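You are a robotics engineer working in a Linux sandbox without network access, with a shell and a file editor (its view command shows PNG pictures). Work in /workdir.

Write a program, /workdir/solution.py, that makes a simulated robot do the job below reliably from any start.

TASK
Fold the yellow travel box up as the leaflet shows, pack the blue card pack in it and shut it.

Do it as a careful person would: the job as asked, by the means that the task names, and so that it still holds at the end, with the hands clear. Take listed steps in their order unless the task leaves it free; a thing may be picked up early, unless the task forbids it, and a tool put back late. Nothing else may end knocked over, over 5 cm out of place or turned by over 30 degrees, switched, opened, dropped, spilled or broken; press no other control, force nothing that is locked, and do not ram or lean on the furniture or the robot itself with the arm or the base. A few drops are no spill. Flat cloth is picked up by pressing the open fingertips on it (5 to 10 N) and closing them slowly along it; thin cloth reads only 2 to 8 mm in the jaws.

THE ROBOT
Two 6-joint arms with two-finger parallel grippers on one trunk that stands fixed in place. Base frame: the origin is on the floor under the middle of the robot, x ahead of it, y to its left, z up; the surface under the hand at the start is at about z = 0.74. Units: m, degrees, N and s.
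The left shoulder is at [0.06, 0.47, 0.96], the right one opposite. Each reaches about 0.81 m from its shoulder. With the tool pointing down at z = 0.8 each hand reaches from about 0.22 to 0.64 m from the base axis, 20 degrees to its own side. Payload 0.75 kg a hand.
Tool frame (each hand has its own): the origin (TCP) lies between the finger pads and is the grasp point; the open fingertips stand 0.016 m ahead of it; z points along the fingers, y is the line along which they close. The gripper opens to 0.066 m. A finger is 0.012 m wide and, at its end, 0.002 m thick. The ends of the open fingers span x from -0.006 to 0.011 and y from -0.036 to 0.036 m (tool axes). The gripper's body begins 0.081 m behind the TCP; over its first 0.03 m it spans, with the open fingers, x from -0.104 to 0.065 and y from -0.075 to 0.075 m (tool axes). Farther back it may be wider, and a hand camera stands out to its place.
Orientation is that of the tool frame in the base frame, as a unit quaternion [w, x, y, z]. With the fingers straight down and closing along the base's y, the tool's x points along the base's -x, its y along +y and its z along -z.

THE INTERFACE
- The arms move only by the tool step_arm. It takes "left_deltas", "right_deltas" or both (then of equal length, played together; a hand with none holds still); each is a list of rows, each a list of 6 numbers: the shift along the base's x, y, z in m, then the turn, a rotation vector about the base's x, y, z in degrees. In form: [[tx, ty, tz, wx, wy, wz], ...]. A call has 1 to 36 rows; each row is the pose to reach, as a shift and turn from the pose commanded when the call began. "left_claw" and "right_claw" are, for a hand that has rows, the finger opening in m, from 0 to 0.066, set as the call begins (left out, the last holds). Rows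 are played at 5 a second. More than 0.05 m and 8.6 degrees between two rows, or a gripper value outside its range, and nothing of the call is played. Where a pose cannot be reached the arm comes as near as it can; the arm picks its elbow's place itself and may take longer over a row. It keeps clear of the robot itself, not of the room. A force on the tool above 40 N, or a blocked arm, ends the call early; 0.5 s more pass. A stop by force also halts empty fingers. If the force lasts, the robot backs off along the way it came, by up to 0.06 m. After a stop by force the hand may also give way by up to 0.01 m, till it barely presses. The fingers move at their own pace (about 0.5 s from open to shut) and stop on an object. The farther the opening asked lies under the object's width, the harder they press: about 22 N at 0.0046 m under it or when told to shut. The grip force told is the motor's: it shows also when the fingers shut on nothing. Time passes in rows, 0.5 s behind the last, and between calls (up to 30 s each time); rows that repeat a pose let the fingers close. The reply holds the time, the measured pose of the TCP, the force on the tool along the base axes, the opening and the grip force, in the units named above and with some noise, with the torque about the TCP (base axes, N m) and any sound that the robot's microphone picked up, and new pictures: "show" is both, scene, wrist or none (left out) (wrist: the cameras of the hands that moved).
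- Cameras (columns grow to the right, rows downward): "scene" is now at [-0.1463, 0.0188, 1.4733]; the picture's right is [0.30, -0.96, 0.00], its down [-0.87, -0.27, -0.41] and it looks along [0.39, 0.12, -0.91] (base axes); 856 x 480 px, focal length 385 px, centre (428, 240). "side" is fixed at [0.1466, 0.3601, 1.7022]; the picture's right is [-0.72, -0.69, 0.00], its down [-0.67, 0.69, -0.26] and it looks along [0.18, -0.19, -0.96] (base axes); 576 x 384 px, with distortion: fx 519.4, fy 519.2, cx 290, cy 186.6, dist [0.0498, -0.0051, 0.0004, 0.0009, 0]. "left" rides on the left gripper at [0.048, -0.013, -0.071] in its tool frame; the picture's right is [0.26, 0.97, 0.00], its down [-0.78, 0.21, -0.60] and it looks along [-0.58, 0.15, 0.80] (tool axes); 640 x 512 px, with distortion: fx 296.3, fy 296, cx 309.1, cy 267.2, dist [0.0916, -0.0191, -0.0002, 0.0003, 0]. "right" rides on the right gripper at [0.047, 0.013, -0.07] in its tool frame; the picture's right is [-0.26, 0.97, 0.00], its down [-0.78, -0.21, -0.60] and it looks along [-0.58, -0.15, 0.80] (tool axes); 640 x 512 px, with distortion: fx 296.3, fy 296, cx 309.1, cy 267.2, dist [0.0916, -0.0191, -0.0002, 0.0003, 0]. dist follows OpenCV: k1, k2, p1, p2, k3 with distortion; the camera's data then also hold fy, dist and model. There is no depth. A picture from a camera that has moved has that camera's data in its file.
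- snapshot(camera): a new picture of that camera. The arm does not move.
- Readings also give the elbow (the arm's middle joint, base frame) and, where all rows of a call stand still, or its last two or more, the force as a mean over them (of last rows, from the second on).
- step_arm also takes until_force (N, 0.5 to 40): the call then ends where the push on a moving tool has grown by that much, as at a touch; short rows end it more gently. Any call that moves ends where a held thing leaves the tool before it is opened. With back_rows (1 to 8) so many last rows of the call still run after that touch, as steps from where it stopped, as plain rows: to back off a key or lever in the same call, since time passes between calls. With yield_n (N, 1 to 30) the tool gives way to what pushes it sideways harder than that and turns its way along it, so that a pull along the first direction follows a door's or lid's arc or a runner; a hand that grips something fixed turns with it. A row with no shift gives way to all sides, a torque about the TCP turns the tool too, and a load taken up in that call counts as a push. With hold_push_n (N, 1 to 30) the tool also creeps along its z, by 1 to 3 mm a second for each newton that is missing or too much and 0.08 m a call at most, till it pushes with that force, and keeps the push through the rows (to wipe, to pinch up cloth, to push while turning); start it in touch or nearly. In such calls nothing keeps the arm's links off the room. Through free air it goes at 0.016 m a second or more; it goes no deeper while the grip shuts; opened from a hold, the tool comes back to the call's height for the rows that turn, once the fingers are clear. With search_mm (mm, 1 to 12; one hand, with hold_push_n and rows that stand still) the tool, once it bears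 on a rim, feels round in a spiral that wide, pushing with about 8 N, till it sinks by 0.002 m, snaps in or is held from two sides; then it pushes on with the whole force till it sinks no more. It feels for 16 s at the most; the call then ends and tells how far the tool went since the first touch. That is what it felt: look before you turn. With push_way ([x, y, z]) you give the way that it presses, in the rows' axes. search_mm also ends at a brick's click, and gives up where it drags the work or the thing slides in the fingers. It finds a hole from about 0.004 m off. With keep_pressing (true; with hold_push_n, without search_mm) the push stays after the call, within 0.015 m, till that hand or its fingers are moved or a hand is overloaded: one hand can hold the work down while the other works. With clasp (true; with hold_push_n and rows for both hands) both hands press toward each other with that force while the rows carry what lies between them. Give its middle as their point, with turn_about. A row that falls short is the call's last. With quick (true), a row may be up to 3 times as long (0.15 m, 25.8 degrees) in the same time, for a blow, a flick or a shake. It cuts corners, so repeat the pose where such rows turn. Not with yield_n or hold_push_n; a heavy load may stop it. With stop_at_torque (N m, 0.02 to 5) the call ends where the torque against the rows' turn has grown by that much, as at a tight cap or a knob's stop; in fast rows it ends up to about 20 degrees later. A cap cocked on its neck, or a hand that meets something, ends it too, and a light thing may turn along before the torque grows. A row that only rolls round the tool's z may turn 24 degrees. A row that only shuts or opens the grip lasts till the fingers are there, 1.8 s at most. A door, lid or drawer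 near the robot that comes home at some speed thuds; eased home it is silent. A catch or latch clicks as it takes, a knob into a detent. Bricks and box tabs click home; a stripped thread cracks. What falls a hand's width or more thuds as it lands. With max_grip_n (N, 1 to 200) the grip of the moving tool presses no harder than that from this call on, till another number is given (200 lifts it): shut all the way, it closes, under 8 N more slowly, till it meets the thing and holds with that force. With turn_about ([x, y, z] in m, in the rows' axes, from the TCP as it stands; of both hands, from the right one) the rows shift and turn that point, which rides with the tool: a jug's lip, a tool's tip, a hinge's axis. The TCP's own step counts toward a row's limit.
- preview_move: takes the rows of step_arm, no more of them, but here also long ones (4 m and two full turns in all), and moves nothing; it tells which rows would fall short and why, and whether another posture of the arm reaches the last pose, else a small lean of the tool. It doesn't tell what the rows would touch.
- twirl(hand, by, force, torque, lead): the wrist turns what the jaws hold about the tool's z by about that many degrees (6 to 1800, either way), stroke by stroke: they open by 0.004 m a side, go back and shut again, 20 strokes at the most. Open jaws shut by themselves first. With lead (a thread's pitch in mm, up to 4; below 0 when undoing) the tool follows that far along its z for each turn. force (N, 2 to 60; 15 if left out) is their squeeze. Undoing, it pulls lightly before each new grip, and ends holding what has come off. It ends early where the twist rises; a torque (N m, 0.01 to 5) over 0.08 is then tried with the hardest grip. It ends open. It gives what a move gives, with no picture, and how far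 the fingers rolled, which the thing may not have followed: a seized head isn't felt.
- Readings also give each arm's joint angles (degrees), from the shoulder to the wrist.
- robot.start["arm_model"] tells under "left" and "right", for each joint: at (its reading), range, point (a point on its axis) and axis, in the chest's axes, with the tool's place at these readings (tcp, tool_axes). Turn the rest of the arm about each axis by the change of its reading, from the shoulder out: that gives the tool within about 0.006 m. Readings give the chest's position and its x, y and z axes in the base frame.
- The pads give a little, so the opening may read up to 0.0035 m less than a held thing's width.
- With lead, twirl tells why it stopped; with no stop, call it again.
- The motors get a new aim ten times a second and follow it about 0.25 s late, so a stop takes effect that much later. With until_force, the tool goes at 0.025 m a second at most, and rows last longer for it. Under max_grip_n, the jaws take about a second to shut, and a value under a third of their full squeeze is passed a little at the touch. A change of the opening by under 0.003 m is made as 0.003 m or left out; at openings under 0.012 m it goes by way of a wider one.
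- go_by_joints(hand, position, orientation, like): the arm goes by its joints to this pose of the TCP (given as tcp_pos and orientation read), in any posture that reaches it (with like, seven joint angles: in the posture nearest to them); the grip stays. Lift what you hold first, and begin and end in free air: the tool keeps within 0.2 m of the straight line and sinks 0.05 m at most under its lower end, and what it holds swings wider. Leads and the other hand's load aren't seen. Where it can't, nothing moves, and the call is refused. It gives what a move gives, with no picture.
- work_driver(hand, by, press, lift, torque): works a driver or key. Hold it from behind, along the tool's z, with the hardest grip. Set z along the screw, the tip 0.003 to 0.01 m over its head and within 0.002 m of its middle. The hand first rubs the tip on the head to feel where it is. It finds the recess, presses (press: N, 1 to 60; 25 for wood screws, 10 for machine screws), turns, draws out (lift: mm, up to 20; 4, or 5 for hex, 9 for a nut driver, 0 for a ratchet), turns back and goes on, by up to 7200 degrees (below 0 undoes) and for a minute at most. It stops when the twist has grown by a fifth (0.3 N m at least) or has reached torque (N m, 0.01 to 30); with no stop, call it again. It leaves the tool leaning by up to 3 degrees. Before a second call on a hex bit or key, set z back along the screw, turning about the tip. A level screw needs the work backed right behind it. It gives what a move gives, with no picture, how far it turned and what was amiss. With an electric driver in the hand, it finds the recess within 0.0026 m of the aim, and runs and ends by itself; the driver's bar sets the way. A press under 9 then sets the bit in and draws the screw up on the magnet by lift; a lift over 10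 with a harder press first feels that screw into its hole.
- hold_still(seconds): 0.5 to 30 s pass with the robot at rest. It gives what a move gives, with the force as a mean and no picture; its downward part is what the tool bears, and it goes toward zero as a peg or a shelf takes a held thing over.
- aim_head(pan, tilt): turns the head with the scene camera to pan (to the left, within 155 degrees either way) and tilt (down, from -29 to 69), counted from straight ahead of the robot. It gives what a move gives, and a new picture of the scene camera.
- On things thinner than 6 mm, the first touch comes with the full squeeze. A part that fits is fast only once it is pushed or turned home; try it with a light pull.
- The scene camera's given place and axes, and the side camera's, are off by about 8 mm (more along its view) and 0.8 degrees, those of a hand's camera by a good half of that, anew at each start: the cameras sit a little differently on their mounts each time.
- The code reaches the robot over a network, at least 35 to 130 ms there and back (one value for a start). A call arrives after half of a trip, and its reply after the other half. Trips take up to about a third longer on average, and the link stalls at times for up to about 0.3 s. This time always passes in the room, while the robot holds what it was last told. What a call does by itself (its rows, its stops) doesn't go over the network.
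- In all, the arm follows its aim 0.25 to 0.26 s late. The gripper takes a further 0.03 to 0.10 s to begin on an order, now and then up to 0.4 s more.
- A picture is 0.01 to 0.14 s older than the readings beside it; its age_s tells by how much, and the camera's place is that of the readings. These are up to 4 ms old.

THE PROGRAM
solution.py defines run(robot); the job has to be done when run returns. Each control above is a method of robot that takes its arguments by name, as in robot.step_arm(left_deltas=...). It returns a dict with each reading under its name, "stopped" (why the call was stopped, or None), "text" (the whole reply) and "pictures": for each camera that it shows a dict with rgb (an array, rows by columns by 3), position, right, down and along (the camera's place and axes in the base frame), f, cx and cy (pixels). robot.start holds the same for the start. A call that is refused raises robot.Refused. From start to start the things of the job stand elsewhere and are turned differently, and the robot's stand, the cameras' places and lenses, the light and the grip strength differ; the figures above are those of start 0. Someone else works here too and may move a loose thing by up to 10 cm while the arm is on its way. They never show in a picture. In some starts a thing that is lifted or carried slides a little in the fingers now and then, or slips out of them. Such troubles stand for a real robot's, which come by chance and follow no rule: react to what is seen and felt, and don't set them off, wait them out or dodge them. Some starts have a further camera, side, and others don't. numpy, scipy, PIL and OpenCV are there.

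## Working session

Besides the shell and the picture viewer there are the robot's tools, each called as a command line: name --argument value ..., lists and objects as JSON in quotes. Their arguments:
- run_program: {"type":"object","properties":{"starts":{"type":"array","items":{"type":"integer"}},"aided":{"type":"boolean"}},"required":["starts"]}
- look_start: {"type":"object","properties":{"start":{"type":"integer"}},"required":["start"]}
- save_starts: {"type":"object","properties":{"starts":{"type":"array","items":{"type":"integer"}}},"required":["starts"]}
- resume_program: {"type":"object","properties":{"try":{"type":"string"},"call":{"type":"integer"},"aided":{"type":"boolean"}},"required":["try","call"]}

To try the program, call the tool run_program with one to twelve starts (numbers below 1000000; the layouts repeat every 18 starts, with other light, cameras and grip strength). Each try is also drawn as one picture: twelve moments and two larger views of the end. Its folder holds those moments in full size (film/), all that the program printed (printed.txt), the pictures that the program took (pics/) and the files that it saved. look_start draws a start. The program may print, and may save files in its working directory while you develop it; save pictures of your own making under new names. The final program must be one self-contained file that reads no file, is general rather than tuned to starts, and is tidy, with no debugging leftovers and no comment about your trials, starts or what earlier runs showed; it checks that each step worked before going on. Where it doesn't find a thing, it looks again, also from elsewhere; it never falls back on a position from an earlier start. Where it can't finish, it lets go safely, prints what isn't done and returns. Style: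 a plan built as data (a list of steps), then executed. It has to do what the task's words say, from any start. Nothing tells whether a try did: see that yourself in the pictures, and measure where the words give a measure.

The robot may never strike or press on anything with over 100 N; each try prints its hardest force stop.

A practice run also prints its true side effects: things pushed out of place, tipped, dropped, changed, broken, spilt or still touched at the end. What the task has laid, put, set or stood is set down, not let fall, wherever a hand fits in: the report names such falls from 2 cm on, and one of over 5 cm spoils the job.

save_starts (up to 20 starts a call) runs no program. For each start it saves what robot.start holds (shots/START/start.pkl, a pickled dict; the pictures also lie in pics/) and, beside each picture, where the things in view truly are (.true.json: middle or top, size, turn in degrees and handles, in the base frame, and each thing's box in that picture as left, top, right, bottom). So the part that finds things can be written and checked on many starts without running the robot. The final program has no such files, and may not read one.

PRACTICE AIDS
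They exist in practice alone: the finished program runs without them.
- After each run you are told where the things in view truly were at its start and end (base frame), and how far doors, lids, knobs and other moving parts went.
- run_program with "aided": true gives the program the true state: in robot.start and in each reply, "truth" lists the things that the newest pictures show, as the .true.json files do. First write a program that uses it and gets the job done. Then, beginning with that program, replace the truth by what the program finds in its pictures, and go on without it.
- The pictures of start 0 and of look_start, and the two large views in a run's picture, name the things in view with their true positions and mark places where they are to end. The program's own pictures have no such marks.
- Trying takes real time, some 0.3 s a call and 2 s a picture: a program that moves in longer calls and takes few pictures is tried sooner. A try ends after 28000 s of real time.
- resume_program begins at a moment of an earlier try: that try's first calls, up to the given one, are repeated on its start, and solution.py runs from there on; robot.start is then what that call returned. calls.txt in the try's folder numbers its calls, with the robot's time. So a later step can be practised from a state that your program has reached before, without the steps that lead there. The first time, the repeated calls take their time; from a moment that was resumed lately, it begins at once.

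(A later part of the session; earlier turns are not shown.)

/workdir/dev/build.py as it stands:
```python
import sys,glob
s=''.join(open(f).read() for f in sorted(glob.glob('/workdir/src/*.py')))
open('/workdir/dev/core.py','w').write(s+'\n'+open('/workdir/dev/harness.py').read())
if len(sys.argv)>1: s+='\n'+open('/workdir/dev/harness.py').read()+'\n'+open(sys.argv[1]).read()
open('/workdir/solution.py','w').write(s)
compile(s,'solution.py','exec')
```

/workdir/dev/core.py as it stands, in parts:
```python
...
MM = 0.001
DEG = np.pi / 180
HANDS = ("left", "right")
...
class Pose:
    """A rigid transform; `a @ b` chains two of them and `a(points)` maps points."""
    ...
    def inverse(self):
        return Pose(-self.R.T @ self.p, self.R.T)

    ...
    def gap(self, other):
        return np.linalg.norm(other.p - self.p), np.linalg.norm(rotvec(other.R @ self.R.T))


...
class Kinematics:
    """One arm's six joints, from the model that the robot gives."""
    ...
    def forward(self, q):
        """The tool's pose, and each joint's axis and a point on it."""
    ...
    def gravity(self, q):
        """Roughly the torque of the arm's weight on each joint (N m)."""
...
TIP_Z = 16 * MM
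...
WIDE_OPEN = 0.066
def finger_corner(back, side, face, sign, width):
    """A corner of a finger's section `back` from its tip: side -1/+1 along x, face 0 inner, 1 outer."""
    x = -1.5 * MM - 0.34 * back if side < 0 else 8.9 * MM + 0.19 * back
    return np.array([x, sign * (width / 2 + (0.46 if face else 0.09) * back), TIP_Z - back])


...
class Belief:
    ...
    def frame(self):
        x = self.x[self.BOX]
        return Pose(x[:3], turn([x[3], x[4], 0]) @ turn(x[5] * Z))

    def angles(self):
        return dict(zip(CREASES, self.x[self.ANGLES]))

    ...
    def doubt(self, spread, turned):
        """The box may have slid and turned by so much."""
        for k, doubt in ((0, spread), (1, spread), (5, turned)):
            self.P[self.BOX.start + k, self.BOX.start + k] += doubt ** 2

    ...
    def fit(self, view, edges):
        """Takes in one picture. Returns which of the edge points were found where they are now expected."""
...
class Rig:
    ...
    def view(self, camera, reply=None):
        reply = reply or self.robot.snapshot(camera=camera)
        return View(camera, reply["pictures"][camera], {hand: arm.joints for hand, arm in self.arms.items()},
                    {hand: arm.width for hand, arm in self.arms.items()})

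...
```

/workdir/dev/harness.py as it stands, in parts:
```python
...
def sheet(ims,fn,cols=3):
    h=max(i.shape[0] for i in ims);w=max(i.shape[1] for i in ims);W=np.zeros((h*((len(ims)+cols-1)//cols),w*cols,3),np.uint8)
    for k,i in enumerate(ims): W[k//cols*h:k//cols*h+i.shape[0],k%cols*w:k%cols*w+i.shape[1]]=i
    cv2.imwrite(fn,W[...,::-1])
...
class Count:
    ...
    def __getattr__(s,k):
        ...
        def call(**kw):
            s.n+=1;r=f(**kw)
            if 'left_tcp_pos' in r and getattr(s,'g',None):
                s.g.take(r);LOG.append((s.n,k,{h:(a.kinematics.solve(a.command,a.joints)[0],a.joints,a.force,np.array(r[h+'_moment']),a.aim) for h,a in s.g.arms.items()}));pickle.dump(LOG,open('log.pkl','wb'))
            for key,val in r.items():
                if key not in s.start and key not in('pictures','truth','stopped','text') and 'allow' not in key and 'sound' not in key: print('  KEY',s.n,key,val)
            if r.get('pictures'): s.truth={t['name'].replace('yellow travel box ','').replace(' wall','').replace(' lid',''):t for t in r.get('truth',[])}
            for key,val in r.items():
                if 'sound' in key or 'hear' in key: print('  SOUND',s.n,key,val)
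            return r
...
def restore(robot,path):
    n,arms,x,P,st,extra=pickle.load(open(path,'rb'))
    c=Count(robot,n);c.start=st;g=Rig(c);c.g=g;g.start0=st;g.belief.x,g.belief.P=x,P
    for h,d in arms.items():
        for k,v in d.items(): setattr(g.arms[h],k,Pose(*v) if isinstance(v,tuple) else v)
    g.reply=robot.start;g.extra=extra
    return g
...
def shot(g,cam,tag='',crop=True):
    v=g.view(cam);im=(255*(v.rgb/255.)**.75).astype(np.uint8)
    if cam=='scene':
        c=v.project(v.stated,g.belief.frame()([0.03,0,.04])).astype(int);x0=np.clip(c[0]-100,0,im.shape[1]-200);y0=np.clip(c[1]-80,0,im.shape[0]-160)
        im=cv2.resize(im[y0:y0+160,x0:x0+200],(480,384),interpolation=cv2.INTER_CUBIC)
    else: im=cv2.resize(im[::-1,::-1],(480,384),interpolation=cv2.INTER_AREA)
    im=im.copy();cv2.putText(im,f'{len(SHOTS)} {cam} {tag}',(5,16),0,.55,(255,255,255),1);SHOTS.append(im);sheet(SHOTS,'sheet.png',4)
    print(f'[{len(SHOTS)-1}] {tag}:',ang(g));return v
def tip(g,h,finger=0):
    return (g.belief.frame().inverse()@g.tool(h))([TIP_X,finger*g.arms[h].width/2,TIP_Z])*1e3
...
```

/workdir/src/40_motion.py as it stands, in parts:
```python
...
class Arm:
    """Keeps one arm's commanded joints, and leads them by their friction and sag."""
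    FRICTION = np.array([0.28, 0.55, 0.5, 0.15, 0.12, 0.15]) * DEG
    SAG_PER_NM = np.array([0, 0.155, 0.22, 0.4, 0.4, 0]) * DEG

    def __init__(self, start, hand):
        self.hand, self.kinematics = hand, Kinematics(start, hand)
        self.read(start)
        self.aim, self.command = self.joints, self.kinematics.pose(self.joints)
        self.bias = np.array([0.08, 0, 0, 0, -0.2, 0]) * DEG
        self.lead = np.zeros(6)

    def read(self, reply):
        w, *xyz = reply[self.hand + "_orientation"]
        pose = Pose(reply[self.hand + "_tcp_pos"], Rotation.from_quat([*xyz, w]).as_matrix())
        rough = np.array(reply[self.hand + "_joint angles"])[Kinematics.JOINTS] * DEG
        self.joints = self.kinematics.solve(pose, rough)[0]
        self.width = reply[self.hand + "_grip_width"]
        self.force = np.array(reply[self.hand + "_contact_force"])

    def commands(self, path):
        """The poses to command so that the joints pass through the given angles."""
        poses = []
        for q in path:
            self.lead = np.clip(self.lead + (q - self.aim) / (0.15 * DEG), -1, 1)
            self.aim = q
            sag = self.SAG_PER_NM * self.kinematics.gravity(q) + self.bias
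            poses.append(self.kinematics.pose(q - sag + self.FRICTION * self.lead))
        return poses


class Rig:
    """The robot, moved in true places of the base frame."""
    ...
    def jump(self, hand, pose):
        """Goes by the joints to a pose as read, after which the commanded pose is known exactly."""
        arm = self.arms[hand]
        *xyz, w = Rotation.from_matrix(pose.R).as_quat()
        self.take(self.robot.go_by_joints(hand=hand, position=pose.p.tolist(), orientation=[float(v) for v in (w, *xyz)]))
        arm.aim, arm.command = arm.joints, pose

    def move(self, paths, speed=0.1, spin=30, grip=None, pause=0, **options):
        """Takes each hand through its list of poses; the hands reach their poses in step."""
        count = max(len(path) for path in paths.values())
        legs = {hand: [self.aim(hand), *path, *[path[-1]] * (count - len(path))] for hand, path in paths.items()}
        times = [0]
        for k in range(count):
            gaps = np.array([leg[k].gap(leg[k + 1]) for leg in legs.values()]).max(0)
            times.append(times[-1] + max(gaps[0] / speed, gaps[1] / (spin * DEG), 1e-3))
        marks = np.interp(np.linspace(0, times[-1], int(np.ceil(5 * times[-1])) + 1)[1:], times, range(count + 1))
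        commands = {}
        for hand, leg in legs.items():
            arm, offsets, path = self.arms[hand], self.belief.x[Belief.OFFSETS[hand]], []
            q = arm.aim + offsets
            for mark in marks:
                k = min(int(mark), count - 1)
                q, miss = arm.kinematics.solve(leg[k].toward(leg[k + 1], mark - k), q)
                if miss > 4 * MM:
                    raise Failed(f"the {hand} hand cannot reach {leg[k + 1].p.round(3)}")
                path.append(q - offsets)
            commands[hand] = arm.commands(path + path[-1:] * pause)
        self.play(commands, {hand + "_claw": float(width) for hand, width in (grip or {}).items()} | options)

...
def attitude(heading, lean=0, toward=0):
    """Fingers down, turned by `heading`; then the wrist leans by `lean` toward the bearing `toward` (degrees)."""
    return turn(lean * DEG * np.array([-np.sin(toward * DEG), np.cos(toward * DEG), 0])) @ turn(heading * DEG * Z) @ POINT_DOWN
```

View /workdir/runs/007_start13/sheet.png

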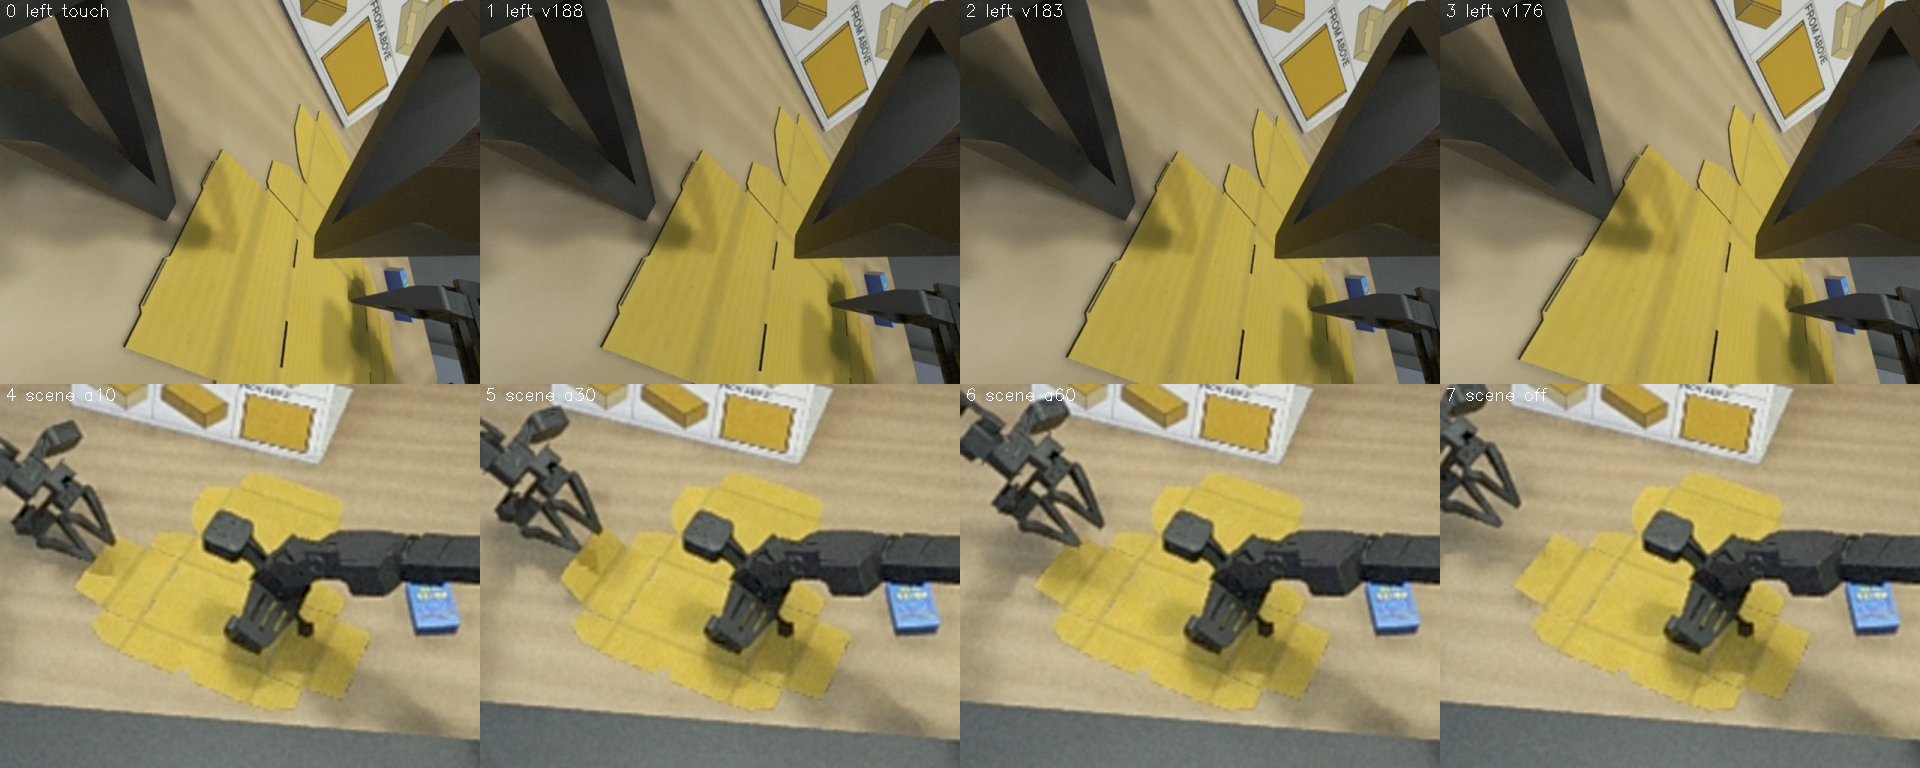

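```bash
cd /workdir && cat > dev/stiff.py <<'E'
import sys;sys.path.insert(0,'/workdir/dev')
from core import *
rows=[]
for f in sys.argv[1:]:
    st=pickle.load(open(glob.glob(f+'/ck_*.pkl')[0],'rb'))[4] if glob.glob(f+'/ck_*.pkl') else st
    K={h:Kinematics(st,h) for h in HANDS}
    for n,k,d in pickle.load(open(f+'/log.pkl','rb')):
        if k!='step_arm' or n<4: continue
        for h,(qc,q,F,M,aim) in d.items():
            pose,axes,pts=K[h].forward(q);J=np.vstack([np.cross(axes,pose.p-pts).T,axes.T])
            rows.append(((qc-q)/DEG,-J.T@np.r_[F,M],K[h].gravity(q),h=='left'))
D,T,G,L=[np.array(x) for x in zip(*rows)]
for j in range(6):
    A=np.c_[T[:,j],G[:,j],L,1-L];c=np.linalg.lstsq(A,D[:,j],rcond=None)[0];print(j,c,'res',np.std(A@c-D[:,j]).round(3),'spread',np.std(D[:,j]).round(3),np.std(T[:,j]).round(3))
E
python3 dev/stiff.py runs/007_start13
```

```text
0 [ 0.76  0.   -0.1   0.03] res 0.227 spread 0.662 0.852
1 [ 0.1   0.24 -2.59 -2.38] res 0.512 spread 0.772 2.454
2 [ 0.51  0.15 -0.52 -1.33] res 0.362 spread 0.638 1.142
3 [ 0.63 -0.34  0.22  0.08] res 0.21 spread 0.282 0.166
4 [ 0.01 -0.76 -0.34  0.14] res 0.302 spread 0.322 0.682
5 [ 4.43 10.03 -0.7  -0.14] res 0.283 spread 0.409 0.053
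```

```bash
cd /workdir && cat >> dev/stiff.py <<'E'
for d,t,g_,l in zip(D,T,G,L):
    if l: print(d,t,g_[1:5])
print()
for d,t,g_,l in zip(D,T,G,L):
    if not l: print(d,t,g_[1:5])
E
python3 dev/stiff.py runs/007_start13
```

```text
0 [ 0.76  0.   -0.1   0.03] res 0.227 spread 0.662 0.852
1 [ 0.1   0.24 -2.59 -2.38] res 0.512 spread 0.772 2.454
2 [ 0.51  0.15 -0.52 -1.33] res 0.362 spread 0.638 1.142
3 [ 0.63 -0.34  0.22  0.08] res 0.21 spread 0.282 0.166
4 [ 0.01 -0.76 -0.34  0.14] res 0.302 spread 0.322 0.682
5 [ 4.43 10.03 -0.7  -0.14] res 0.283 spread 0.409 0.053
[ 0.12 -0.37 -0.45  0.58 -0.71 -0.77] [-0.   -0.58 -1.64  0.03 -0.91 -0.07] [ 6.03  3.2  -0.06  0.17]
[-0.18 -0.39 -0.17  0.26  0.08 -0.36] [-0.07 -0.07 -0.23  0.09 -0.06  0.  ] [ 5.56  2.41 -0.28 -0.16]
[-0.4  -0.4  -0.96  0.37  0.35  0.55] [-0.49 -0.21 -1.27  0.32 -0.77  0.07] [ 6.73  2.65 -0.28 -0.11]
[-0.22 -1.8   0.43  0.06 -0.39 -0.76] [ 0.09 -0.31  0.73 -0.21  0.7  -0.06] [ 6.12  2.83 -0.31 -0.13]
[-0.23 -1.51  0.38  0.29 -0.43 -0.57] [ 0.35  0.02  0.94 -0.12  0.63 -0.06] [ 6.1   2.84 -0.31 -0.13]
[-0.2  -1.45  0.3   0.29 -0.43 -0.55] [ 0.06 -0.27  0.72 -0.22  0.61 -0.06] [ 6.1   2.84 -0.31 -0.13]
[-0.18 -1.42  0.27  0.3  -0.44 -0.53] [ 0.24 -0.18  0.31 -0.02  0.31 -0.04] [ 6.1   2.84 -0.31 -0.13]
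[-0.18 -1.41  0.28  0.3  -0.45 -0.54] [-0.03  0.12  0.43 -0.21  0.19 -0.07] [ 6.1   2.84 -0.31 -0.13]
[-0.13 -1.32  0.1   0.14 -0.37 -0.37] [ 0.1  -0.3   0.28 -0.01  0.32 -0.01] [ 6.09  2.83 -0.31 -0.13]
[-0.13 -1.31  0.11  0.14 -0.39 -0.38] [ 0.08 -0.75  0.03 -0.01  0.37 -0.06] [ 6.09  2.84 -0.31 -0.13]
[-0.62  0.1  -1.01  0.57  0.05 -1.04] [-0.57  0.18 -1.03  0.21 -0.87 -0.07] [ 6.64  2.07 -0.32 -0.35]
[-0.36  0.1  -0.87  0.39 -0.45 -0.97] [-0.4   2.66 -1.31  0.21 -2.23 -0.16] [ 6.68  2.02 -0.31 -0.36]
[ 1.84 -0.99  0.19  0.84 -0.75 -0.43] [ 2.57  2.55  0.08  0.6  -0.84 -0.2 ] [ 6.65  2.01 -0.31 -0.36]
[ 2.08 -0.98  0.38  0.58 -0.41 -0.22] [ 2.95  2.58  1.58  0.2   0.12 -0.1 ] [ 6.65  2.02 -0.31 -0.36]
[ 1.95 -0.8   0.22  0.3   0.11 -0.07] [ 2.28  1.66  1.42  0.12  0.43 -0.01] [ 6.64  2.02 -0.31 -0.35]
[ 1.78 -1.75  0.29  0.44  0.65  0.47] [ 1.81 -0.01  1.23  0.16  1.21  0.06] [ 6.58  2.08 -0.32 -0.35]
[ 1.06 -1.81  0.51  0.41  0.22  0.23] [ 1.53  0.18  1.44 -0.03  1.12  0.04] [ 6.47  2.24 -0.34 -0.32]
[ 0.31 -1.88  0.16  0.48  0.03 -0.18] [ 0.71 -0.57  0.73 -0.05  0.82  0.01] [ 6.31  2.41 -0.36 -0.29]
[-0.15 -0.34 -1.03  0.27  0.36 -0.32] [-0.53 -0.09 -1.03  0.21 -0.66 -0.07] [ 6.48  2.4  -0.37 -0.32]

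[-0.22 -1.24 -0.04  0.02 -0.17 -0.57] [-0.04 -0.17  0.89 -0.06  0.7  -0.02] [3.99 3.38 0.   0.08]
[-0.24 -1.19 -0.1   0.02 -0.16 -0.58] [ 0.    0.01  0.72 -0.01  0.47 -0.01] [3.99 3.38 0.   0.08]
[-0.21 -1.13 -0.17  0.02 -0.16 -0.56] [-0.   -0.03  0.6  -0.01  0.39 -0.03] [3.98 3.38 0.   0.08]
[-0.2  -1.12 -0.18  0.02 -0.15 -0.54] [-0.16  0.08  0.69 -0.12  0.43 -0.03] [3.98 3.38 0.   0.08]
[ 0.01  0.35 -2.86 -0.36  0.69  0.31] [-0.24 -0.38 -1.38 -0.12 -1.27  0.04] [8.54 3.54 0.12 0.15]
[-0.25 -1.91  0.27  0.7  -0.74 -0.91] [-0.1  -0.07  1.17 -0.03  0.64 -0.03] [6.93 3.08 0.   0.4 ]
[-0.21 -0.51 -0.02 -0.56 -0.09  0.87] [-0.04  0.67  0.54 -0.07  0.11 -0.03] [ 6.73  2.86 -0.01  0.29]
[ 0.31 -2.04  0.57 -0.46  0.03  0.09] [ 0.37  0.1   1.07 -0.08  0.59 -0.06] [ 5.08  2.96 -0.03  0.34]
[ 0.17 -0.2  -1.51  0.3  -0.18 -0.33] [-0.13 -0.64 -1.47  0.07 -0.81  0.01] [ 8.31  3.27 -0.06  0.39]
[-0.06  0.2  -0.07  0.37 -0.08 -0.33] [-0.37  5.41  2.04 -0.1   0.16  0.03] [ 8.32  3.23 -0.06  0.39]
[-0.01  0.18 -0.06  0.07 -0.05 -0.06] [-0.22  5.67  2.07 -0.12  0.11 -0.  ] [ 8.32  3.23 -0.06  0.39]
[-0.01  0.15 -0.01  0.07 -0.06 -0.06] [-0.35  4.79  1.73 -0.1   0.1   0.02] [ 8.32  3.23 -0.06  0.39]
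[ 0.01  0.15 -0.02  0.05 -0.06 -0.03] [-0.57  5.86  1.84 -0.19 -0.04 -0.02] [ 8.32  3.23 -0.06  0.39]
[-0.01  0.15 -0.01  0.07 -0.06 -0.06] [0.69 5.9  2.16 0.01 0.26 0.  ] [ 8.32  3.23 -0.06  0.39]
[-0.01  0.16 -0.01  0.08 -0.07 -0.06] [-0.03  5.36  1.73 -0.1   0.05 -0.01] [ 8.32  3.23 -0.06  0.39]
[-0.01  0.16 -0.01  0.08 -0.07 -0.06] [-0.35  5.29  1.79 -0.12  0.06  0.01] [ 8.32  3.23 -0.06  0.39]
[-0.01  0.14  0.02  0.09 -0.09 -0.08] [-0.04  5.94  2.13 -0.1   0.16 -0.03] [ 8.32  3.23 -0.06  0.39]
[-0.01  0.14  0.02  0.09 -0.09 -0.08] [-0.46  5.22  1.89 -0.19  0.13 -0.07] [ 8.32  3.23 -0.06  0.39]
[-0.01  0.12  0.07  0.1  -0.12 -0.08] [-0.05  5.3   2.3  -0.15  0.39 -0.05] [ 8.33  3.24 -0.06  0.39]
```

```bash
cd /workdir && python3 - <<'E'
s=open('src/40_motion.py').read()
s=s.replace('''    SAG_PER_NM = np.array([0, 0.155, 0.22, 0.4, 0.4, 0]) * DEG
''','''    SAG_PER_NM = np.array([0, 0.155, 0.22, 0.4, 0.4, 0]) * DEG
    GIVE_PER_NM = np.array([0.72, 0.22, 0.26, 1.1, 1.1, 0]) * DEG
''')
s=s.replace('''        self.lead = np.zeros(6)
''','''        self.lead, self.strain, self.push = np.zeros(6), np.zeros(6), np.zeros(3)
''')
s=s.replace('''    def commands(self, path):
        """The poses to command so that the joints pass through the given angles."""
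        poses = []
        for q in path:
            self.lead = np.clip(self.lead + (q - self.aim) / (0.15 * DEG), -1, 1)
            self.aim = q
            sag = self.SAG_PER_NM * self.kinematics.gravity(q) + self.bias
            poses.append(self.kinematics.pose(q - sag + self.FRICTION * self.lead))
        return poses
''','''    def commands(self, path):
        """The poses to command so that the joints pass through the given angles, pushing with the given forces."""
        poses = []
        for q, push in path:
            tool, axes, points = self.kinematics.forward(q)
            strain = self.GIVE_PER_NM * (np.cross(axes, tool(TIP_Z * Z) - points) @ push)
            self.lead = np.clip(self.lead + (q + strain - self.aim - self.strain) / (0.15 * DEG), -1, 1)
            self.aim, self.strain, self.push = q, strain, push
            sag = self.SAG_PER_NM * self.kinematics.gravity(q) + self.bias
            poses.append(self.kinematics.pose(q + strain - sag + self.FRICTION * self.lead))
        return poses
''')
s=s.replace('''        legs = {hand: [self.aim(hand), *path, *[path[-1]] * (count - len(path))] for hand, path in paths.items()}
        times = [0]
        for k in range(count):
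            gaps = np.array([leg[k].gap(leg[k + 1]) for leg in legs.values()]).max(0)
            times.append(times[-1] + max(gaps[0] / speed, gaps[1] / (spin * DEG), 1e-3))
''','''        legs, pushes = {}, {}
        for hand, path in paths.items():
            stops = [(self.aim(hand), self.arms[hand].push), *path, *[path[-1]] * (count - len(path))]
            legs[hand] = [stop[0] if isinstance(stop, tuple) else stop for stop in stops]
            pushes[hand] = np.array([stop[1] if isinstance(stop, tuple) else np.zeros(3) for stop in stops], float)
        times = [0]
        for k in range(count):
            gaps = np.array([(*legs[hand][k].gap(legs[hand][k + 1]), np.linalg.norm(np.diff(pushes[hand], axis=0)[k]))
                             for hand in paths]).max(0)
            times.append(times[-1] + max(gaps[0] / speed, gaps[1] / (spin * DEG), gaps[2] / 12, 1e-3))
''')
s=s.replace('''                path.append(q - offsets)
''','''                path.append((q - offsets, pushes[hand][k] + (mark - k) * (pushes[hand][k + 1] - pushes[hand][k])))
''')
s=s.replace('''        arm.aim, arm.command = arm.joints, pose
''','''        arm.aim, arm.command = arm.joints, pose
''')
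open('src/40_motion.py','w').write(s)
s=open('dev/harness.py').read()
s=s.replace("'stopped','text') and 'allow' not in key","'stopped','text','taken') and 'mean' not in key and 'allow' not in key")
s=s.replace("setattr(g.arms[h],k,Pose(*v) if isinstance(v,tuple) else v)","setattr(g.arms[h],k,Pose(*v) if isinstance(v,tuple) else v)")
s+='''def F(g,f): return g.belief.frame().R@np.array(f,float)
def low(g,p,R,width=0,fingers=(1,-1)):
    "pose with the lowest tip corner at box point p (mm)"
    c=np.array([finger_corner(0,s,0,f,width) for s in(-1,1) for f in fingers])@R.T;k=c[c[:,2]<c[:,2].min()+1e-4].mean(0)
    return g.belief.frame()@Pose(np.array(p)*MM-k,R)
def lowtip(g,h):
    T=g.belief.frame().inverse()@g.tool(h);c=T(np.array([finger_corner(0,s,0,f,g.arms[h].width) for s in(-1,1) for f in (1,-1)]));return c[c[:,2]<c[:,2].min()+1e-3].mean(0)*1e3
def look(g,h,tag=''):
    b=g.belief;b.doubt(2*MM,1*DEG);v=shot(g,h,tag);n=b.fit(v,b.box_edges);return n
'''
open('dev/harness.py','w').write(s)
E
cat > dev/e6.py <<'E'
def run(robot):
    g=restore(robot,'/workdir/runs/007_start13/ck_held.pkl');W=WIDE_OPEN
    # vertical-ish finger on the front edge
    R=attitude(-90,15,90)
    g.move({'left':[low(g,(-90,120,70),R),low(g,(-112,60,30),R)]});look(g,'left','pre');print(g.belief.frame().p)
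    g.move({'left':[low(g,(-110,60,5),R)]},grip={'left':0.0},pause=3);print('above',lowtip(g,'left'))
    g.move({'left':[(low(g,(-110,60,-1),R),F(g,(0,0,-2)))]},speed=.02);print('touch',lowtip(g,'left'),g.arms['left'].force)
    g.move({'left':[(low(g,(-103,60,-1),R),F(g,(4,0,-2)))]},speed=.02);print('edge',lowtip(g,'left'),g.arms['left'].force)
    for a in(10,25,45,70,90,105):
        c,s=np.cos(a*DEG),np.sin(a*DEG);r=47 if a<50 else 40
        g.move({'left':[(low(g,(-56-r*c,60,r*s-1),R),F(g,np.array((c,0,-s))*(2 if a<50 else 0)))]},speed=.03);print(a,lowtip(g,'left'),g.arms['left'].force);shot(g,'scene',f'a{a}')
    g.move({'left':[low(g,(-80,60,45),R),low(g,(-80,100,80),R)]});shot(g,'scene','off')
E
python3 dev/build.py dev/e6.py
```

```text
(no output)
```

resume_program --try "007_start13" --call 13 --aided true

```text
start 13: the program ran to its end; ended at 46 s after 19 calls; force stops 0; side effects: travel box is still touched; picture: runs/008_start13/film.png
truly, at the start (base frame, m): yellow travel box middle [0.368, 0.112, 0.741], turned -109.0 degrees; blue card pack middle [0.396, -0.156, 0.752], turned -81.0 degrees; yellow travel box inside top [0.371, 0.111, 0.742], turned -109.0 degrees; yellow travel box left outer wall middle [0.405, 0.22, 0.741], turned to -0.0 degrees (shut 90.0, open 0.0); yellow travel box left front ear middle [0.331, 0.244, 0.741], turned to -0.0 degrees (shut 90.0, open 0.0); yellow travel box left wall top middle [0.414, 0.245, 0.741], turned to 0.0 degrees (shut 90.0, open 0.0); yellow travel box left inner wall middle [0.422, 0.269, 0.741], turned to 0.0 degrees (shut 90.0, open 0.0); yellow travel box front wall middle [0.293, 0.138, 0.741], turned to 0.0 degrees (shut 90.0, open 0.0); yellow travel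 box left back ear middle [0.478, 0.193, 0.741], turned to 0.0 degrees (shut 90.0, open 0.0); yellow travel box back wall middle [0.443, 0.086, 0.741], turned to -0.0 degrees (shut 90.0, open 0.0); yellow travel box left lid wing middle [0.552, 0.154, 0.741], turned to 0.0 degrees (shut 90.0, open 0.0); yellow travel box right front ear middle [0.257, 0.032, 0.741], turned to -0.0 degrees (shut 90.0, open 0.0); yellow travel box right outer wall middle [0.33, 0.004, 0.741], turned to 0.0 degrees (shut 90.0, open 0.0); yellow travel box right inner wall middle [0.313, -0.044, 0.741], turned to 0.0 degrees (shut 90.0, open 0.0); yellow travel box lid middle [0.517, 0.06, 0.741], turned to -0.0 degrees (shut 90.0, open 0.0); yellow travel box right wall top middle [0.321, -0.02, 0.741], turned to 0.0 degrees (shut 90.0, open 0.0)
truly, at the end (base frame, m): yellow travel box middle [0.371, 0.114, 0.741], turned -110.0 degrees; blue card pack middle [0.396, -0.156, 0.752], turned -81.0 degrees; yellow travel box inside top [0.375, 0.113, 0.742], turned -110.0 degrees; yellow travel box right outer wall middle [0.331, 0.007, 0.741], turned to 0.0 degrees (shut 90.0, open 0.0); yellow travel box front wall middle [0.297, 0.142, 0.741], turned to 0.4 degrees (shut 90.0, open 0.0); yellow travel box back wall middle [0.446, 0.087, 0.741], turned to 0.0 degrees (shut 90.0, open 0.0); yellow travel box left front ear middle [0.337, 0.247, 0.741], turned to 0.0 degrees (shut 90.0, open 0.0); yellow travel box right wall top middle [0.323, -0.017, 0.741], turned to -0.0 degrees (shut 90.0, open 0.0); yellow travel box right front ear middle [0.259, 0.035, 0.741], turned to 0.0 degrees (shut 90.0, open 0.0); yellow travel box right back ear middle [0.405, -0.018, 0.741], turned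 to 0.0 degrees (shut 90.0, open 0.0); yellow travel box left outer wall middle [0.41, 0.222, 0.741], turned to 0.0 degrees (shut 90.0, open 0.0); yellow travel box right inner wall middle [0.314, -0.041, 0.741], turned to -0.0 degrees (shut 90.0, open 0.0); yellow travel box left wall top middle [0.419, 0.246, 0.741], turned to -0.0 degrees (shut 90.0, open 0.0); yellow travel box left inner wall middle [0.428, 0.27, 0.741], turned to -0.0 degrees (shut 90.0, open 0.0); yellow travel box lid middle [0.519, 0.06, 0.741], turned to -0.0 degrees (shut 90.0, open 0.0); yellow travel box left back ear middle [0.483, 0.193, 0.741], turned to 0.0 degrees (shut 90.0, open 0.0)
truly, parts that move: yellow travel box left outer wall turns from 90 (shut) to 0 (open) degrees: -0 at the start, -0 to -0 on the way, 0 at the end; yellow travel box left front ear turns from 90 (shut) to 0 (open) degrees: -0 at the start, -0 to -0 on the way, 0 at the end; yellow travel box left wall top turns from 90 (shut) to 0 (open) degrees: 0 at the start, 0 to 0 on the way, -0 at the end; yellow travel box left inner wall turns from 90 (shut) to 0 (open) degrees: 0 at the start, 0 to 0 on the way, -0 at the end; yellow travel box front wall turns from 90 (shut) to 0 (open) degrees: 0 at the start, 0 to 0.4 on the way, 0.4 at the end; yellow travel box left back ear turns from 90 (shut) to 0 (open) degrees: 0 at the start, 0 to 0 on the way, 0 at the end; yellow travel box back wall turns from 90 (shut) to 0 (open) degrees: -0 at the start, -0 to -0 on the way, 0 at the end; yellow travel box left lid wing turns from 90 (shut) to 0 (open) degrees: 0 at the start, 0 to 0 on the way, 0 at the end
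[0] pre: box [0.369, 0.114, 0.741] -19 t0 
[0.37 0.11 0.74]
above [-112.43   61.47    3.78]
touch [-111.51   61.63   -1.17] [-2.2  4.4  7.7]
edge [-100.97   61.1    -1.06] [-4.9  4.   1.3]
10 [-98.64  60.46   8.57] [-0.1  0.5 -2.8]
[1] a10: box [0.371, 0.114, 0.741] -20 t0 
25 [-95.88  61.41  17.97] [-1.2  1.  -3. ]
[2] a25: box [0.371, 0.114, 0.741] -20 t0 
45 [-87.08  60.48  30.42] [ 0.2  0.5 -2.5]
[3] a45: box [0.371, 0.114, 0.741] -20 t0 
70 [-70.11  59.82  35.99] [-2.2  2.2  0.7]
[4] a70: box [0.371, 0.114, 0.741] -20 t0 
90 [-56.28  59.8   39.74] [-2.   2.3  0.9]
[5] a90: box [0.371, 0.114, 0.741] -20 t0 
105 [-46.2   60.48  37.72] [-5.   2.8  1.4]
[6] a105: box [0.371, 0.114, 0.741] -20 t0 
[7] off: box [0.371, 0.114, 0.741] -20 t0
```

```bash
cd /workdir && cat > dev/e6.py <<'E'
def run(robot):
    g=restore(robot,'/workdir/runs/007_start13/ck_held.pkl');W=WIDE_OPEN
    g.move({'right':[(g.aim('right'),-8*Z)]});print(tip(g,'right'),g.arms['right'].force)
    R=attitude(-90,20,180);L=lambda p,R=R:low(g,p,R,W)
    g.move({'left':[L((-90,120,70)),L((-112,60,30))]});look(g,'left','pre');print(g.belief.frame().p)
    g.move({'left':[L((-108,60,5))]});print('above',lowtip(g,'left'))
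    g.move({'left':[(L((-108,60,-1)),F(g,(0,0,-1)))]},speed=.02);print('touch',lowtip(g,'left'),g.arms['left'].force)
    g.move({'left':[(L((-103,60,-1)),F(g,(3,0,-1)))]},speed=.02);print('edge',lowtip(g,'left'),g.arms['left'].force)
    for a in(10,25,45,70,90,105):
        c,s=np.cos(a*DEG),np.sin(a*DEG);r=47 if a<50 else 40
        g.move({'left':[(L((-56-r*c,60,r*s-1)),F(g,np.array((c,0,-s))*(1.5 if a<50 else 0)))]},speed=.03);print(a,lowtip(g,'left'),g.arms['left'].force);shot(g,'left',f'a{a}')
    g.move({'left':[L((-80,60,45)),L((-80,100,80))]});shot(g,'scene','off')
E
python3 dev/build.py dev/e6.py
```

```text
(no output)
```

resume_program --try "007_start13" --call 13 --aided true

```text
start 13: the program ran to its end; ended at 47 s after 20 calls; force stops 0; side effects: travel box is still touched; picture: runs/009_start13/film.png
truly, at the start (base frame, m): yellow travel box middle [0.368, 0.112, 0.741], turned -109.0 degrees; blue card pack middle [0.396, -0.156, 0.752], turned -81.0 degrees; yellow travel box inside top [0.371, 0.111, 0.742], turned -109.0 degrees; yellow travel box left outer wall middle [0.405, 0.22, 0.741], turned to -0.0 degrees (shut 90.0, open 0.0); yellow travel box left front ear middle [0.331, 0.244, 0.741], turned to -0.0 degrees (shut 90.0, open 0.0); yellow travel box left wall top middle [0.414, 0.245, 0.741], turned to 0.0 degrees (shut 90.0, open 0.0); yellow travel box left inner wall middle [0.422, 0.269, 0.741], turned to 0.0 degrees (shut 90.0, open 0.0); yellow travel box front wall middle [0.293, 0.138, 0.741], turned to 0.0 degrees (shut 90.0, open 0.0); yellow travel box left back ear middle [0.478, 0.193, 0.741], turned to 0.0 degrees (shut 90.0, open 0.0); yellow travel box back wall middle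 [0.443, 0.086, 0.741], turned to -0.0 degrees (shut 90.0, open 0.0); yellow travel box left lid wing middle [0.552, 0.154, 0.741], turned to 0.0 degrees (shut 90.0, open 0.0); yellow travel box right front ear middle [0.257, 0.032, 0.741], turned to -0.0 degrees (shut 90.0, open 0.0); yellow travel box right outer wall middle [0.33, 0.004, 0.741], turned to 0.0 degrees (shut 90.0, open 0.0); yellow travel box right inner wall middle [0.313, -0.044, 0.741], turned to 0.0 degrees (shut 90.0, open 0.0); yellow travel box lid middle [0.517, 0.06, 0.741], turned to -0.0 degrees (shut 90.0, open 0.0); yellow travel box right wall top middle [0.321, -0.02, 0.741], turned to 0.0 degrees (shut 90.0, open 0.0)
truly, at the end (base frame, m): yellow travel box middle [0.369, 0.114, 0.741], turned -109.0 degrees; blue card pack middle [0.396, -0.156, 0.752], turned -81.0 degrees; yellow travel box inside top [0.373, 0.113, 0.742], turned -109.0 degrees; yellow travel box right outer wall middle [0.331, 0.006, 0.741], turned to 0.0 degrees (shut 90.0, open 0.0); yellow travel box front wall middle [0.294, 0.14, 0.741], turned to 0.1 degrees (shut 90.0, open 0.0); yellow travel box back wall middle [0.444, 0.087, 0.741], turned to 0.0 degrees (shut 90.0, open 0.0); yellow travel box right wall top middle [0.322, -0.018, 0.741], turned to -0.0 degrees (shut 90.0, open 0.0); yellow travel box left front ear middle [0.333, 0.246, 0.741], turned to 0.0 degrees (shut 90.0, open 0.0); yellow travel box right front ear middle [0.258, 0.034, 0.741], turned to 0.0 degrees (shut 90.0, open 0.0); yellow travel box right back ear middle [0.405, -0.018, 0.741], turned to 0.0 degrees (shut 90.0, open 0.0); yellow travel box left outer wall middle [0.407, 0.222, 0.741], turned to 0.0 degrees (shut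 90.0, open 0.0); yellow travel box left wall top middle [0.416, 0.246, 0.741], turned to -0.0 degrees (shut 90.0, open 0.0); yellow travel box right inner wall middle [0.314, -0.042, 0.741], turned to -0.0 degrees (shut 90.0, open 0.0); yellow travel box left inner wall middle [0.424, 0.27, 0.741], turned to -0.0 degrees (shut 90.0, open 0.0); yellow travel box lid middle [0.518, 0.061, 0.741], turned to -0.0 degrees (shut 90.0, open 0.0); yellow travel box left back ear middle [0.48, 0.194, 0.741], turned to 0.0 degrees (shut 90.0, open 0.0)
truly, parts that move: yellow travel box left outer wall turns from 90 (shut) to 0 (open) degrees: -0 at the start, -0 to -0 on the way, 0 at the end; yellow travel box left front ear turns from 90 (shut) to 0 (open) degrees: -0 at the start, -0 to -0 on the way, 0 at the end; yellow travel box left wall top turns from 90 (shut) to 0 (open) degrees: 0 at the start, 0 to 0 on the way, -0 at the end; yellow travel box left inner wall turns from 90 (shut) to 0 (open) degrees: 0 at the start, 0 to 0 on the way, -0 at the end; yellow travel box front wall turns from 90 (shut) to 0 (open) degrees: 0 at the start, 0 to 0.1 on the way, 0.1 at the end; yellow travel box left back ear turns from 90 (shut) to 0 (open) degrees: 0 at the start, 0 to 0 on the way, 0 at the end; yellow travel box back wall turns from 90 (shut) to 0 (open) degrees: -0 at the start, -0 to -0 on the way, 0 at the end; yellow travel box left lid wing turns from 90 (shut) to 0 (open) degrees: 0 at the start, 0 to 0 on the way, 0 at the end
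[ -0.36 -28.69   1.92] [ 1.6  2.  15.5]
[0] pre: box [0.369, 0.114, 0.741] -19 t0 
[0.37 0.11 0.74]
above [-106.14   59.06    5.69]
touch [-105.47   59.66   -0.18] [-0.9 -0.2  1.2]
edge [-101.67   59.47   -0.62] [-3.3  3.   1. ]
10 [-99.31  59.09   7.8 ] [ 0.1  0.4 -2.9]
[1] a10: box [0.369, 0.114, 0.741] -19 t0 
25 [-97.2   59.81  18.05] [-0.1  0.7 -2. ]
[2] a25: box [0.369, 0.114, 0.741] -19 t0 
45 [-88.47  60.67  30.29] [-0.3  0.7 -2.3]
[3] a45: box [0.369, 0.114, 0.741] -19 t0 
70 [-70.07  60.52  36.2 ] [-2.5  2.9  0.2]
[4] a70: box [0.369, 0.114, 0.741] -19 t0 
90 [-55.41  60.46  38.47] [-2.4  1.7  0.5]
[5] a90: box [0.369, 0.114, 0.741] -19 t0 
105 [-46.33  60.61  37.  ] [-2.   2.4  0.9]
[6] a105: box [0.369, 0.114, 0.741] -19 t0 
[7] off: box [0.369, 0.114, 0.741] -19 t0
```

```bash
cd /workdir && python3 -c "
import cv2;a=cv2.imread('runs/009_start13/sheet.png');cv2.imwrite('pics/t.png',a[:384,:1440])"
```

```text
(no output)
```

View /workdir/pics/t.png

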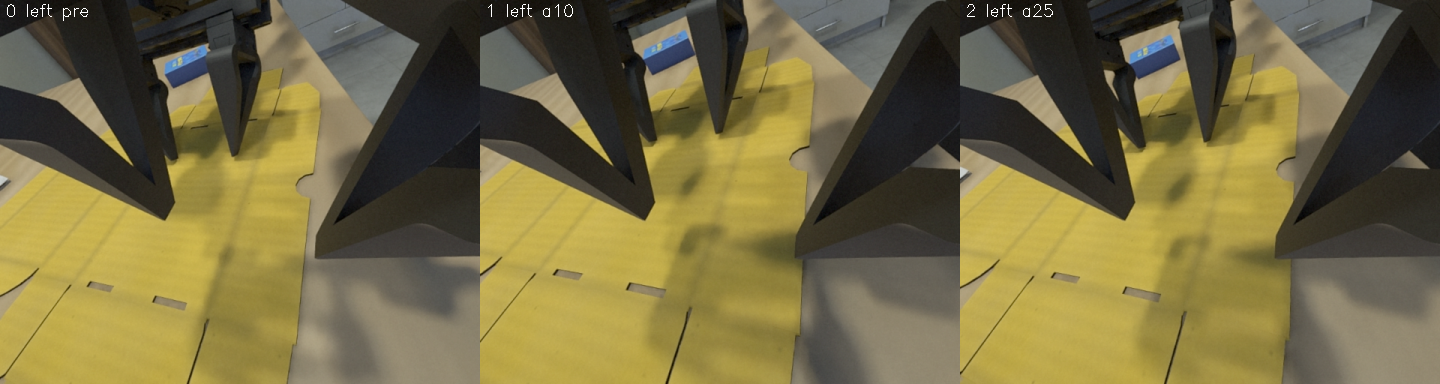

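```bash
cd /workdir && cat > dev/e6.py <<'E'
def run(robot):
    g=restore(robot,'/workdir/runs/007_start13/ck_held.pkl');W=WIDE_OPEN
    g.move({'right':[(g.aim('right'),-12*Z)]})
    g.move({'left':[low(g,(-90,120,70),attitude(-90,20,180),W)]})
    for lean,push in((20,6),(35,3),(35,6),(8,6),(20,9)):
        R=attitude(-90,lean,180);L=lambda p,R=R:low(g,p,R,W)
        g.move({'left':[L((-112,65,15))]});v=g.view('left');g.belief.doubt(2*MM,1*DEG);g.belief.fit(v,g.belief.box_edges)
        g.move({'left':[L((-108,65,5)),(L((-108,65,-1)),F(g,(0,0,-1.5))),(L((-103,65,-1)),F(g,(push,0,-1.5)))]},speed=.02,pause=1);print(lean,push,'edge',lowtip(g,'left'),g.arms['left'].force)
        shot(g,'left',f'{lean} {push}')
        g.move({'left':[(L((-103,65,6)),F(g,(push*.8,0,0)))]},speed=.01);print('  up',lowtip(g,'left'),g.arms['left'].force);shot(g,'left',f'up')
        g.move({'left':[L((-112,65,8))]})
E
python3 dev/build.py dev/e6.py
```

```text
(no output)
```

resume_program --try "007_start13" --call 13 --aided true

```text
start 13: the program ran to its end; ended at 66 s after 37 calls; force stops 0; side effects: travel box is still touched; picture: runs/010_start13/film.png
truly, at the start (base frame, m): yellow travel box middle [0.368, 0.112, 0.741], turned -109.0 degrees; blue card pack middle [0.396, -0.156, 0.752], turned -81.0 degrees; yellow travel box inside top [0.371, 0.111, 0.742], turned -109.0 degrees; yellow travel box left outer wall middle [0.405, 0.22, 0.741], turned to -0.0 degrees (shut 90.0, open 0.0); yellow travel box left front ear middle [0.331, 0.244, 0.741], turned to -0.0 degrees (shut 90.0, open 0.0); yellow travel box left wall top middle [0.414, 0.245, 0.741], turned to 0.0 degrees (shut 90.0, open 0.0); yellow travel box left inner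 wall middle [0.422, 0.269, 0.741], turned to 0.0 degrees (shut 90.0, open 0.0); yellow travel box front wall middle [0.293, 0.138, 0.741], turned to 0.0 degrees (shut 90.0, open 0.0); yellow travel box left back ear middle [0.478, 0.193, 0.741], turned to 0.0 degrees (shut 90.0, open 0.0); yellow travel box back wall middle [0.443, 0.086, 0.741], turned to -0.0 degrees (shut 90.0, open 0.0); yellow travel box left lid wing middle [0.552, 0.154, 0.741], turned to 0.0 degrees (shut 90.0, open 0.0); yellow travel box right front ear middle [0.257, 0.032, 0.741], turned to -0.0 degrees (shut 90.0, open 0.0); yellow travel box right outer wall middle [0.33, 0.004, 0.741], turned to 0.0 degrees (shut 90.0, open 0.0); yellow travel box right inner wall middle [0.313, -0.044, 0.741], turned to 0.0 degrees (shut 90.0, open 0.0); yellow travel box lid middle [0.517, 0.06, 0.741], turned to -0.0 degrees (shut 90.0, open 0.0); yellow travel box right wall top middle [0.321, -0.02, 0.741], turned to 0.0 degrees (shut 90.0, open 0.0)
truly, at the end (base frame, m): yellow travel box middle [0.37, 0.113, 0.741], turned -110.0 degrees; blue card pack middle [0.396, -0.156, 0.752], turned -81.0 degrees; yellow travel box inside top [0.374, 0.112, 0.742], turned -110.0 degrees; yellow travel box left front ear middle [0.335, 0.246, 0.741], turned to -0.0 degrees (shut 90.0, open 0.0); yellow travel box front wall middle [0.296, 0.14, 0.741], turned to 0.0 degrees (shut 90.0, open 0.0); yellow travel box right outer wall middle [0.331, 0.006, 0.741], turned to 0.1 degrees (shut 90.0, open 0.0); yellow travel box back wall middle [0.445, 0.086, 0.741], turned to 0.1 degrees (shut 90.0, open 0.0); yellow travel box right wall top middle [0.322, -0.018, 0.741], turned to -0.0 degrees (shut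 90.0, open 0.0); yellow travel box left outer wall middle [0.409, 0.221, 0.741], turned to 0.1 degrees (shut 90.0, open 0.0); yellow travel box right front ear middle [0.258, 0.034, 0.741], turned to 0.0 degrees (shut 90.0, open 0.0); yellow travel box right back ear middle [0.405, -0.019, 0.741], turned to 0.0 degrees (shut 90.0, open 0.0); yellow travel box left wall top middle [0.418, 0.245, 0.741], turned to -0.0 degrees (shut 90.0, open 0.0); yellow travel box right inner wall middle [0.313, -0.042, 0.741], turned to -0.0 degrees (shut 90.0, open 0.0); yellow travel box left inner wall middle [0.427, 0.269, 0.741], turned to -0.0 degrees (shut 90.0, open 0.0); yellow travel box lid middle [0.519, 0.059, 0.741], turned to -0.1 degrees (shut 90.0, open 0.0); yellow travel box left back ear middle [0.482, 0.192, 0.741], turned to 0.0 degrees (shut 90.0, open 0.0)
truly, parts that move: yellow travel box left outer wall turns from 90 (shut) to 0 (open) degrees: -0 at the start, -0 to 0.2 on the way, 0.1 at the end; yellow travel box left front ear turns from 90 (shut) to 0 (open) degrees: -0 at the start, -0 to -0 on the way, -0 at the end; yellow travel box left wall top turns from 90 (shut) to 0 (open) degrees: 0 at the start, 0 to 0 on the way, -0 at the end; yellow travel box left inner wall turns from 90 (shut) to 0 (open) degrees: 0 at the start, 0 to 0 on the way, -0 at the end; yellow travel box front wall turns from 90 (shut) to 0 (open) degrees: 0 at the start, 0 to 6.8 on the way, 0 at the end; yellow travel box left back ear turns from 90 (shut) to 0 (open) degrees: 0 at the start, 0 to 0 on the way, 0 at the end; yellow travel box back wall turns from 90 (shut) to 0 (open) degrees: -0 at the start, -0 to 0.1 on the way, 0.1 at the end; yellow travel box left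 lid wing turns from 90 (shut) to 0 (open) degrees: 0 at the start, 0 to 0 on the way, 0 at the end
20 6 edge [-100.52   65.22   -0.69] [-8.4  5.   5.9]
[0] 20 6: box [0.369, 0.114, 0.741] -20 t0 
  up [-95.53  63.85   8.93] [-0.4 -0.6 -2.5]
[1] up: box [0.369, 0.114, 0.741] -20 t0 
35 3 edge [-106.35   65.42   -0.45] [-15.3  11.7  20.2]
[2] 35 3: box [0.369, 0.114, 0.741] -20 t0 
  up [-98.26  65.75   7.88] [ 0.1 -1.1 -2.7]
[3] up: box [0.369, 0.114, 0.741] -20 t0 
35 6 edge [-100.3    65.17   -0.19] [-8.5  5.   4.8]
[4] 35 6: box [0.37, 0.113, 0.741] -20 t0 
  up [-94.79  64.92  10.7 ] [ 0.3 -1.1 -1.8]
[5] up: box [0.37, 0.113, 0.741] -20 t0 
8 6 edge [-101.09   65.     -1.12] [-7.4  4.8  0.8]
[6] 8 6: box [0.37, 0.113, 0.741] -20 t0 
  up [-100.78   65.25    4.28] [-4.4  1.5 -3.6]
[7] up: box [0.37, 0.113, 0.741] -20 t0 front=7
20 9 edge [-91.46  64.99   3.73] [-1.5  2.5  1. ]
[8] 20 9: box [0.37, 0.113, 0.741] -20 t0 
  up [-91.83  65.02  10.63] [ 0.1 -0.3 -1.7]
[9] up: box [0.37, 0.113, 0.741] -20 t0
```

```bash
cd /workdir && python3 -c "
import cv2,numpy as np,glob
fs=sorted(glob.glob('runs/010_start13/pics/*left.png'));print(len(fs))
ims=[]
for f in fs[-15:]:
    a=cv2.imread(f)[::-1,::-1];a=(255*(a/255.)**.6).astype(np.uint8);ims.append(cv2.resize(a[270:390,370:490],(300,300),interpolation=cv2.INTER_CUBIC))
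cv2.imwrite('pics/t.png',np.vstack([np.hstack(ims[k::3]) for k in (1,2)]))"
```

```text
15
```

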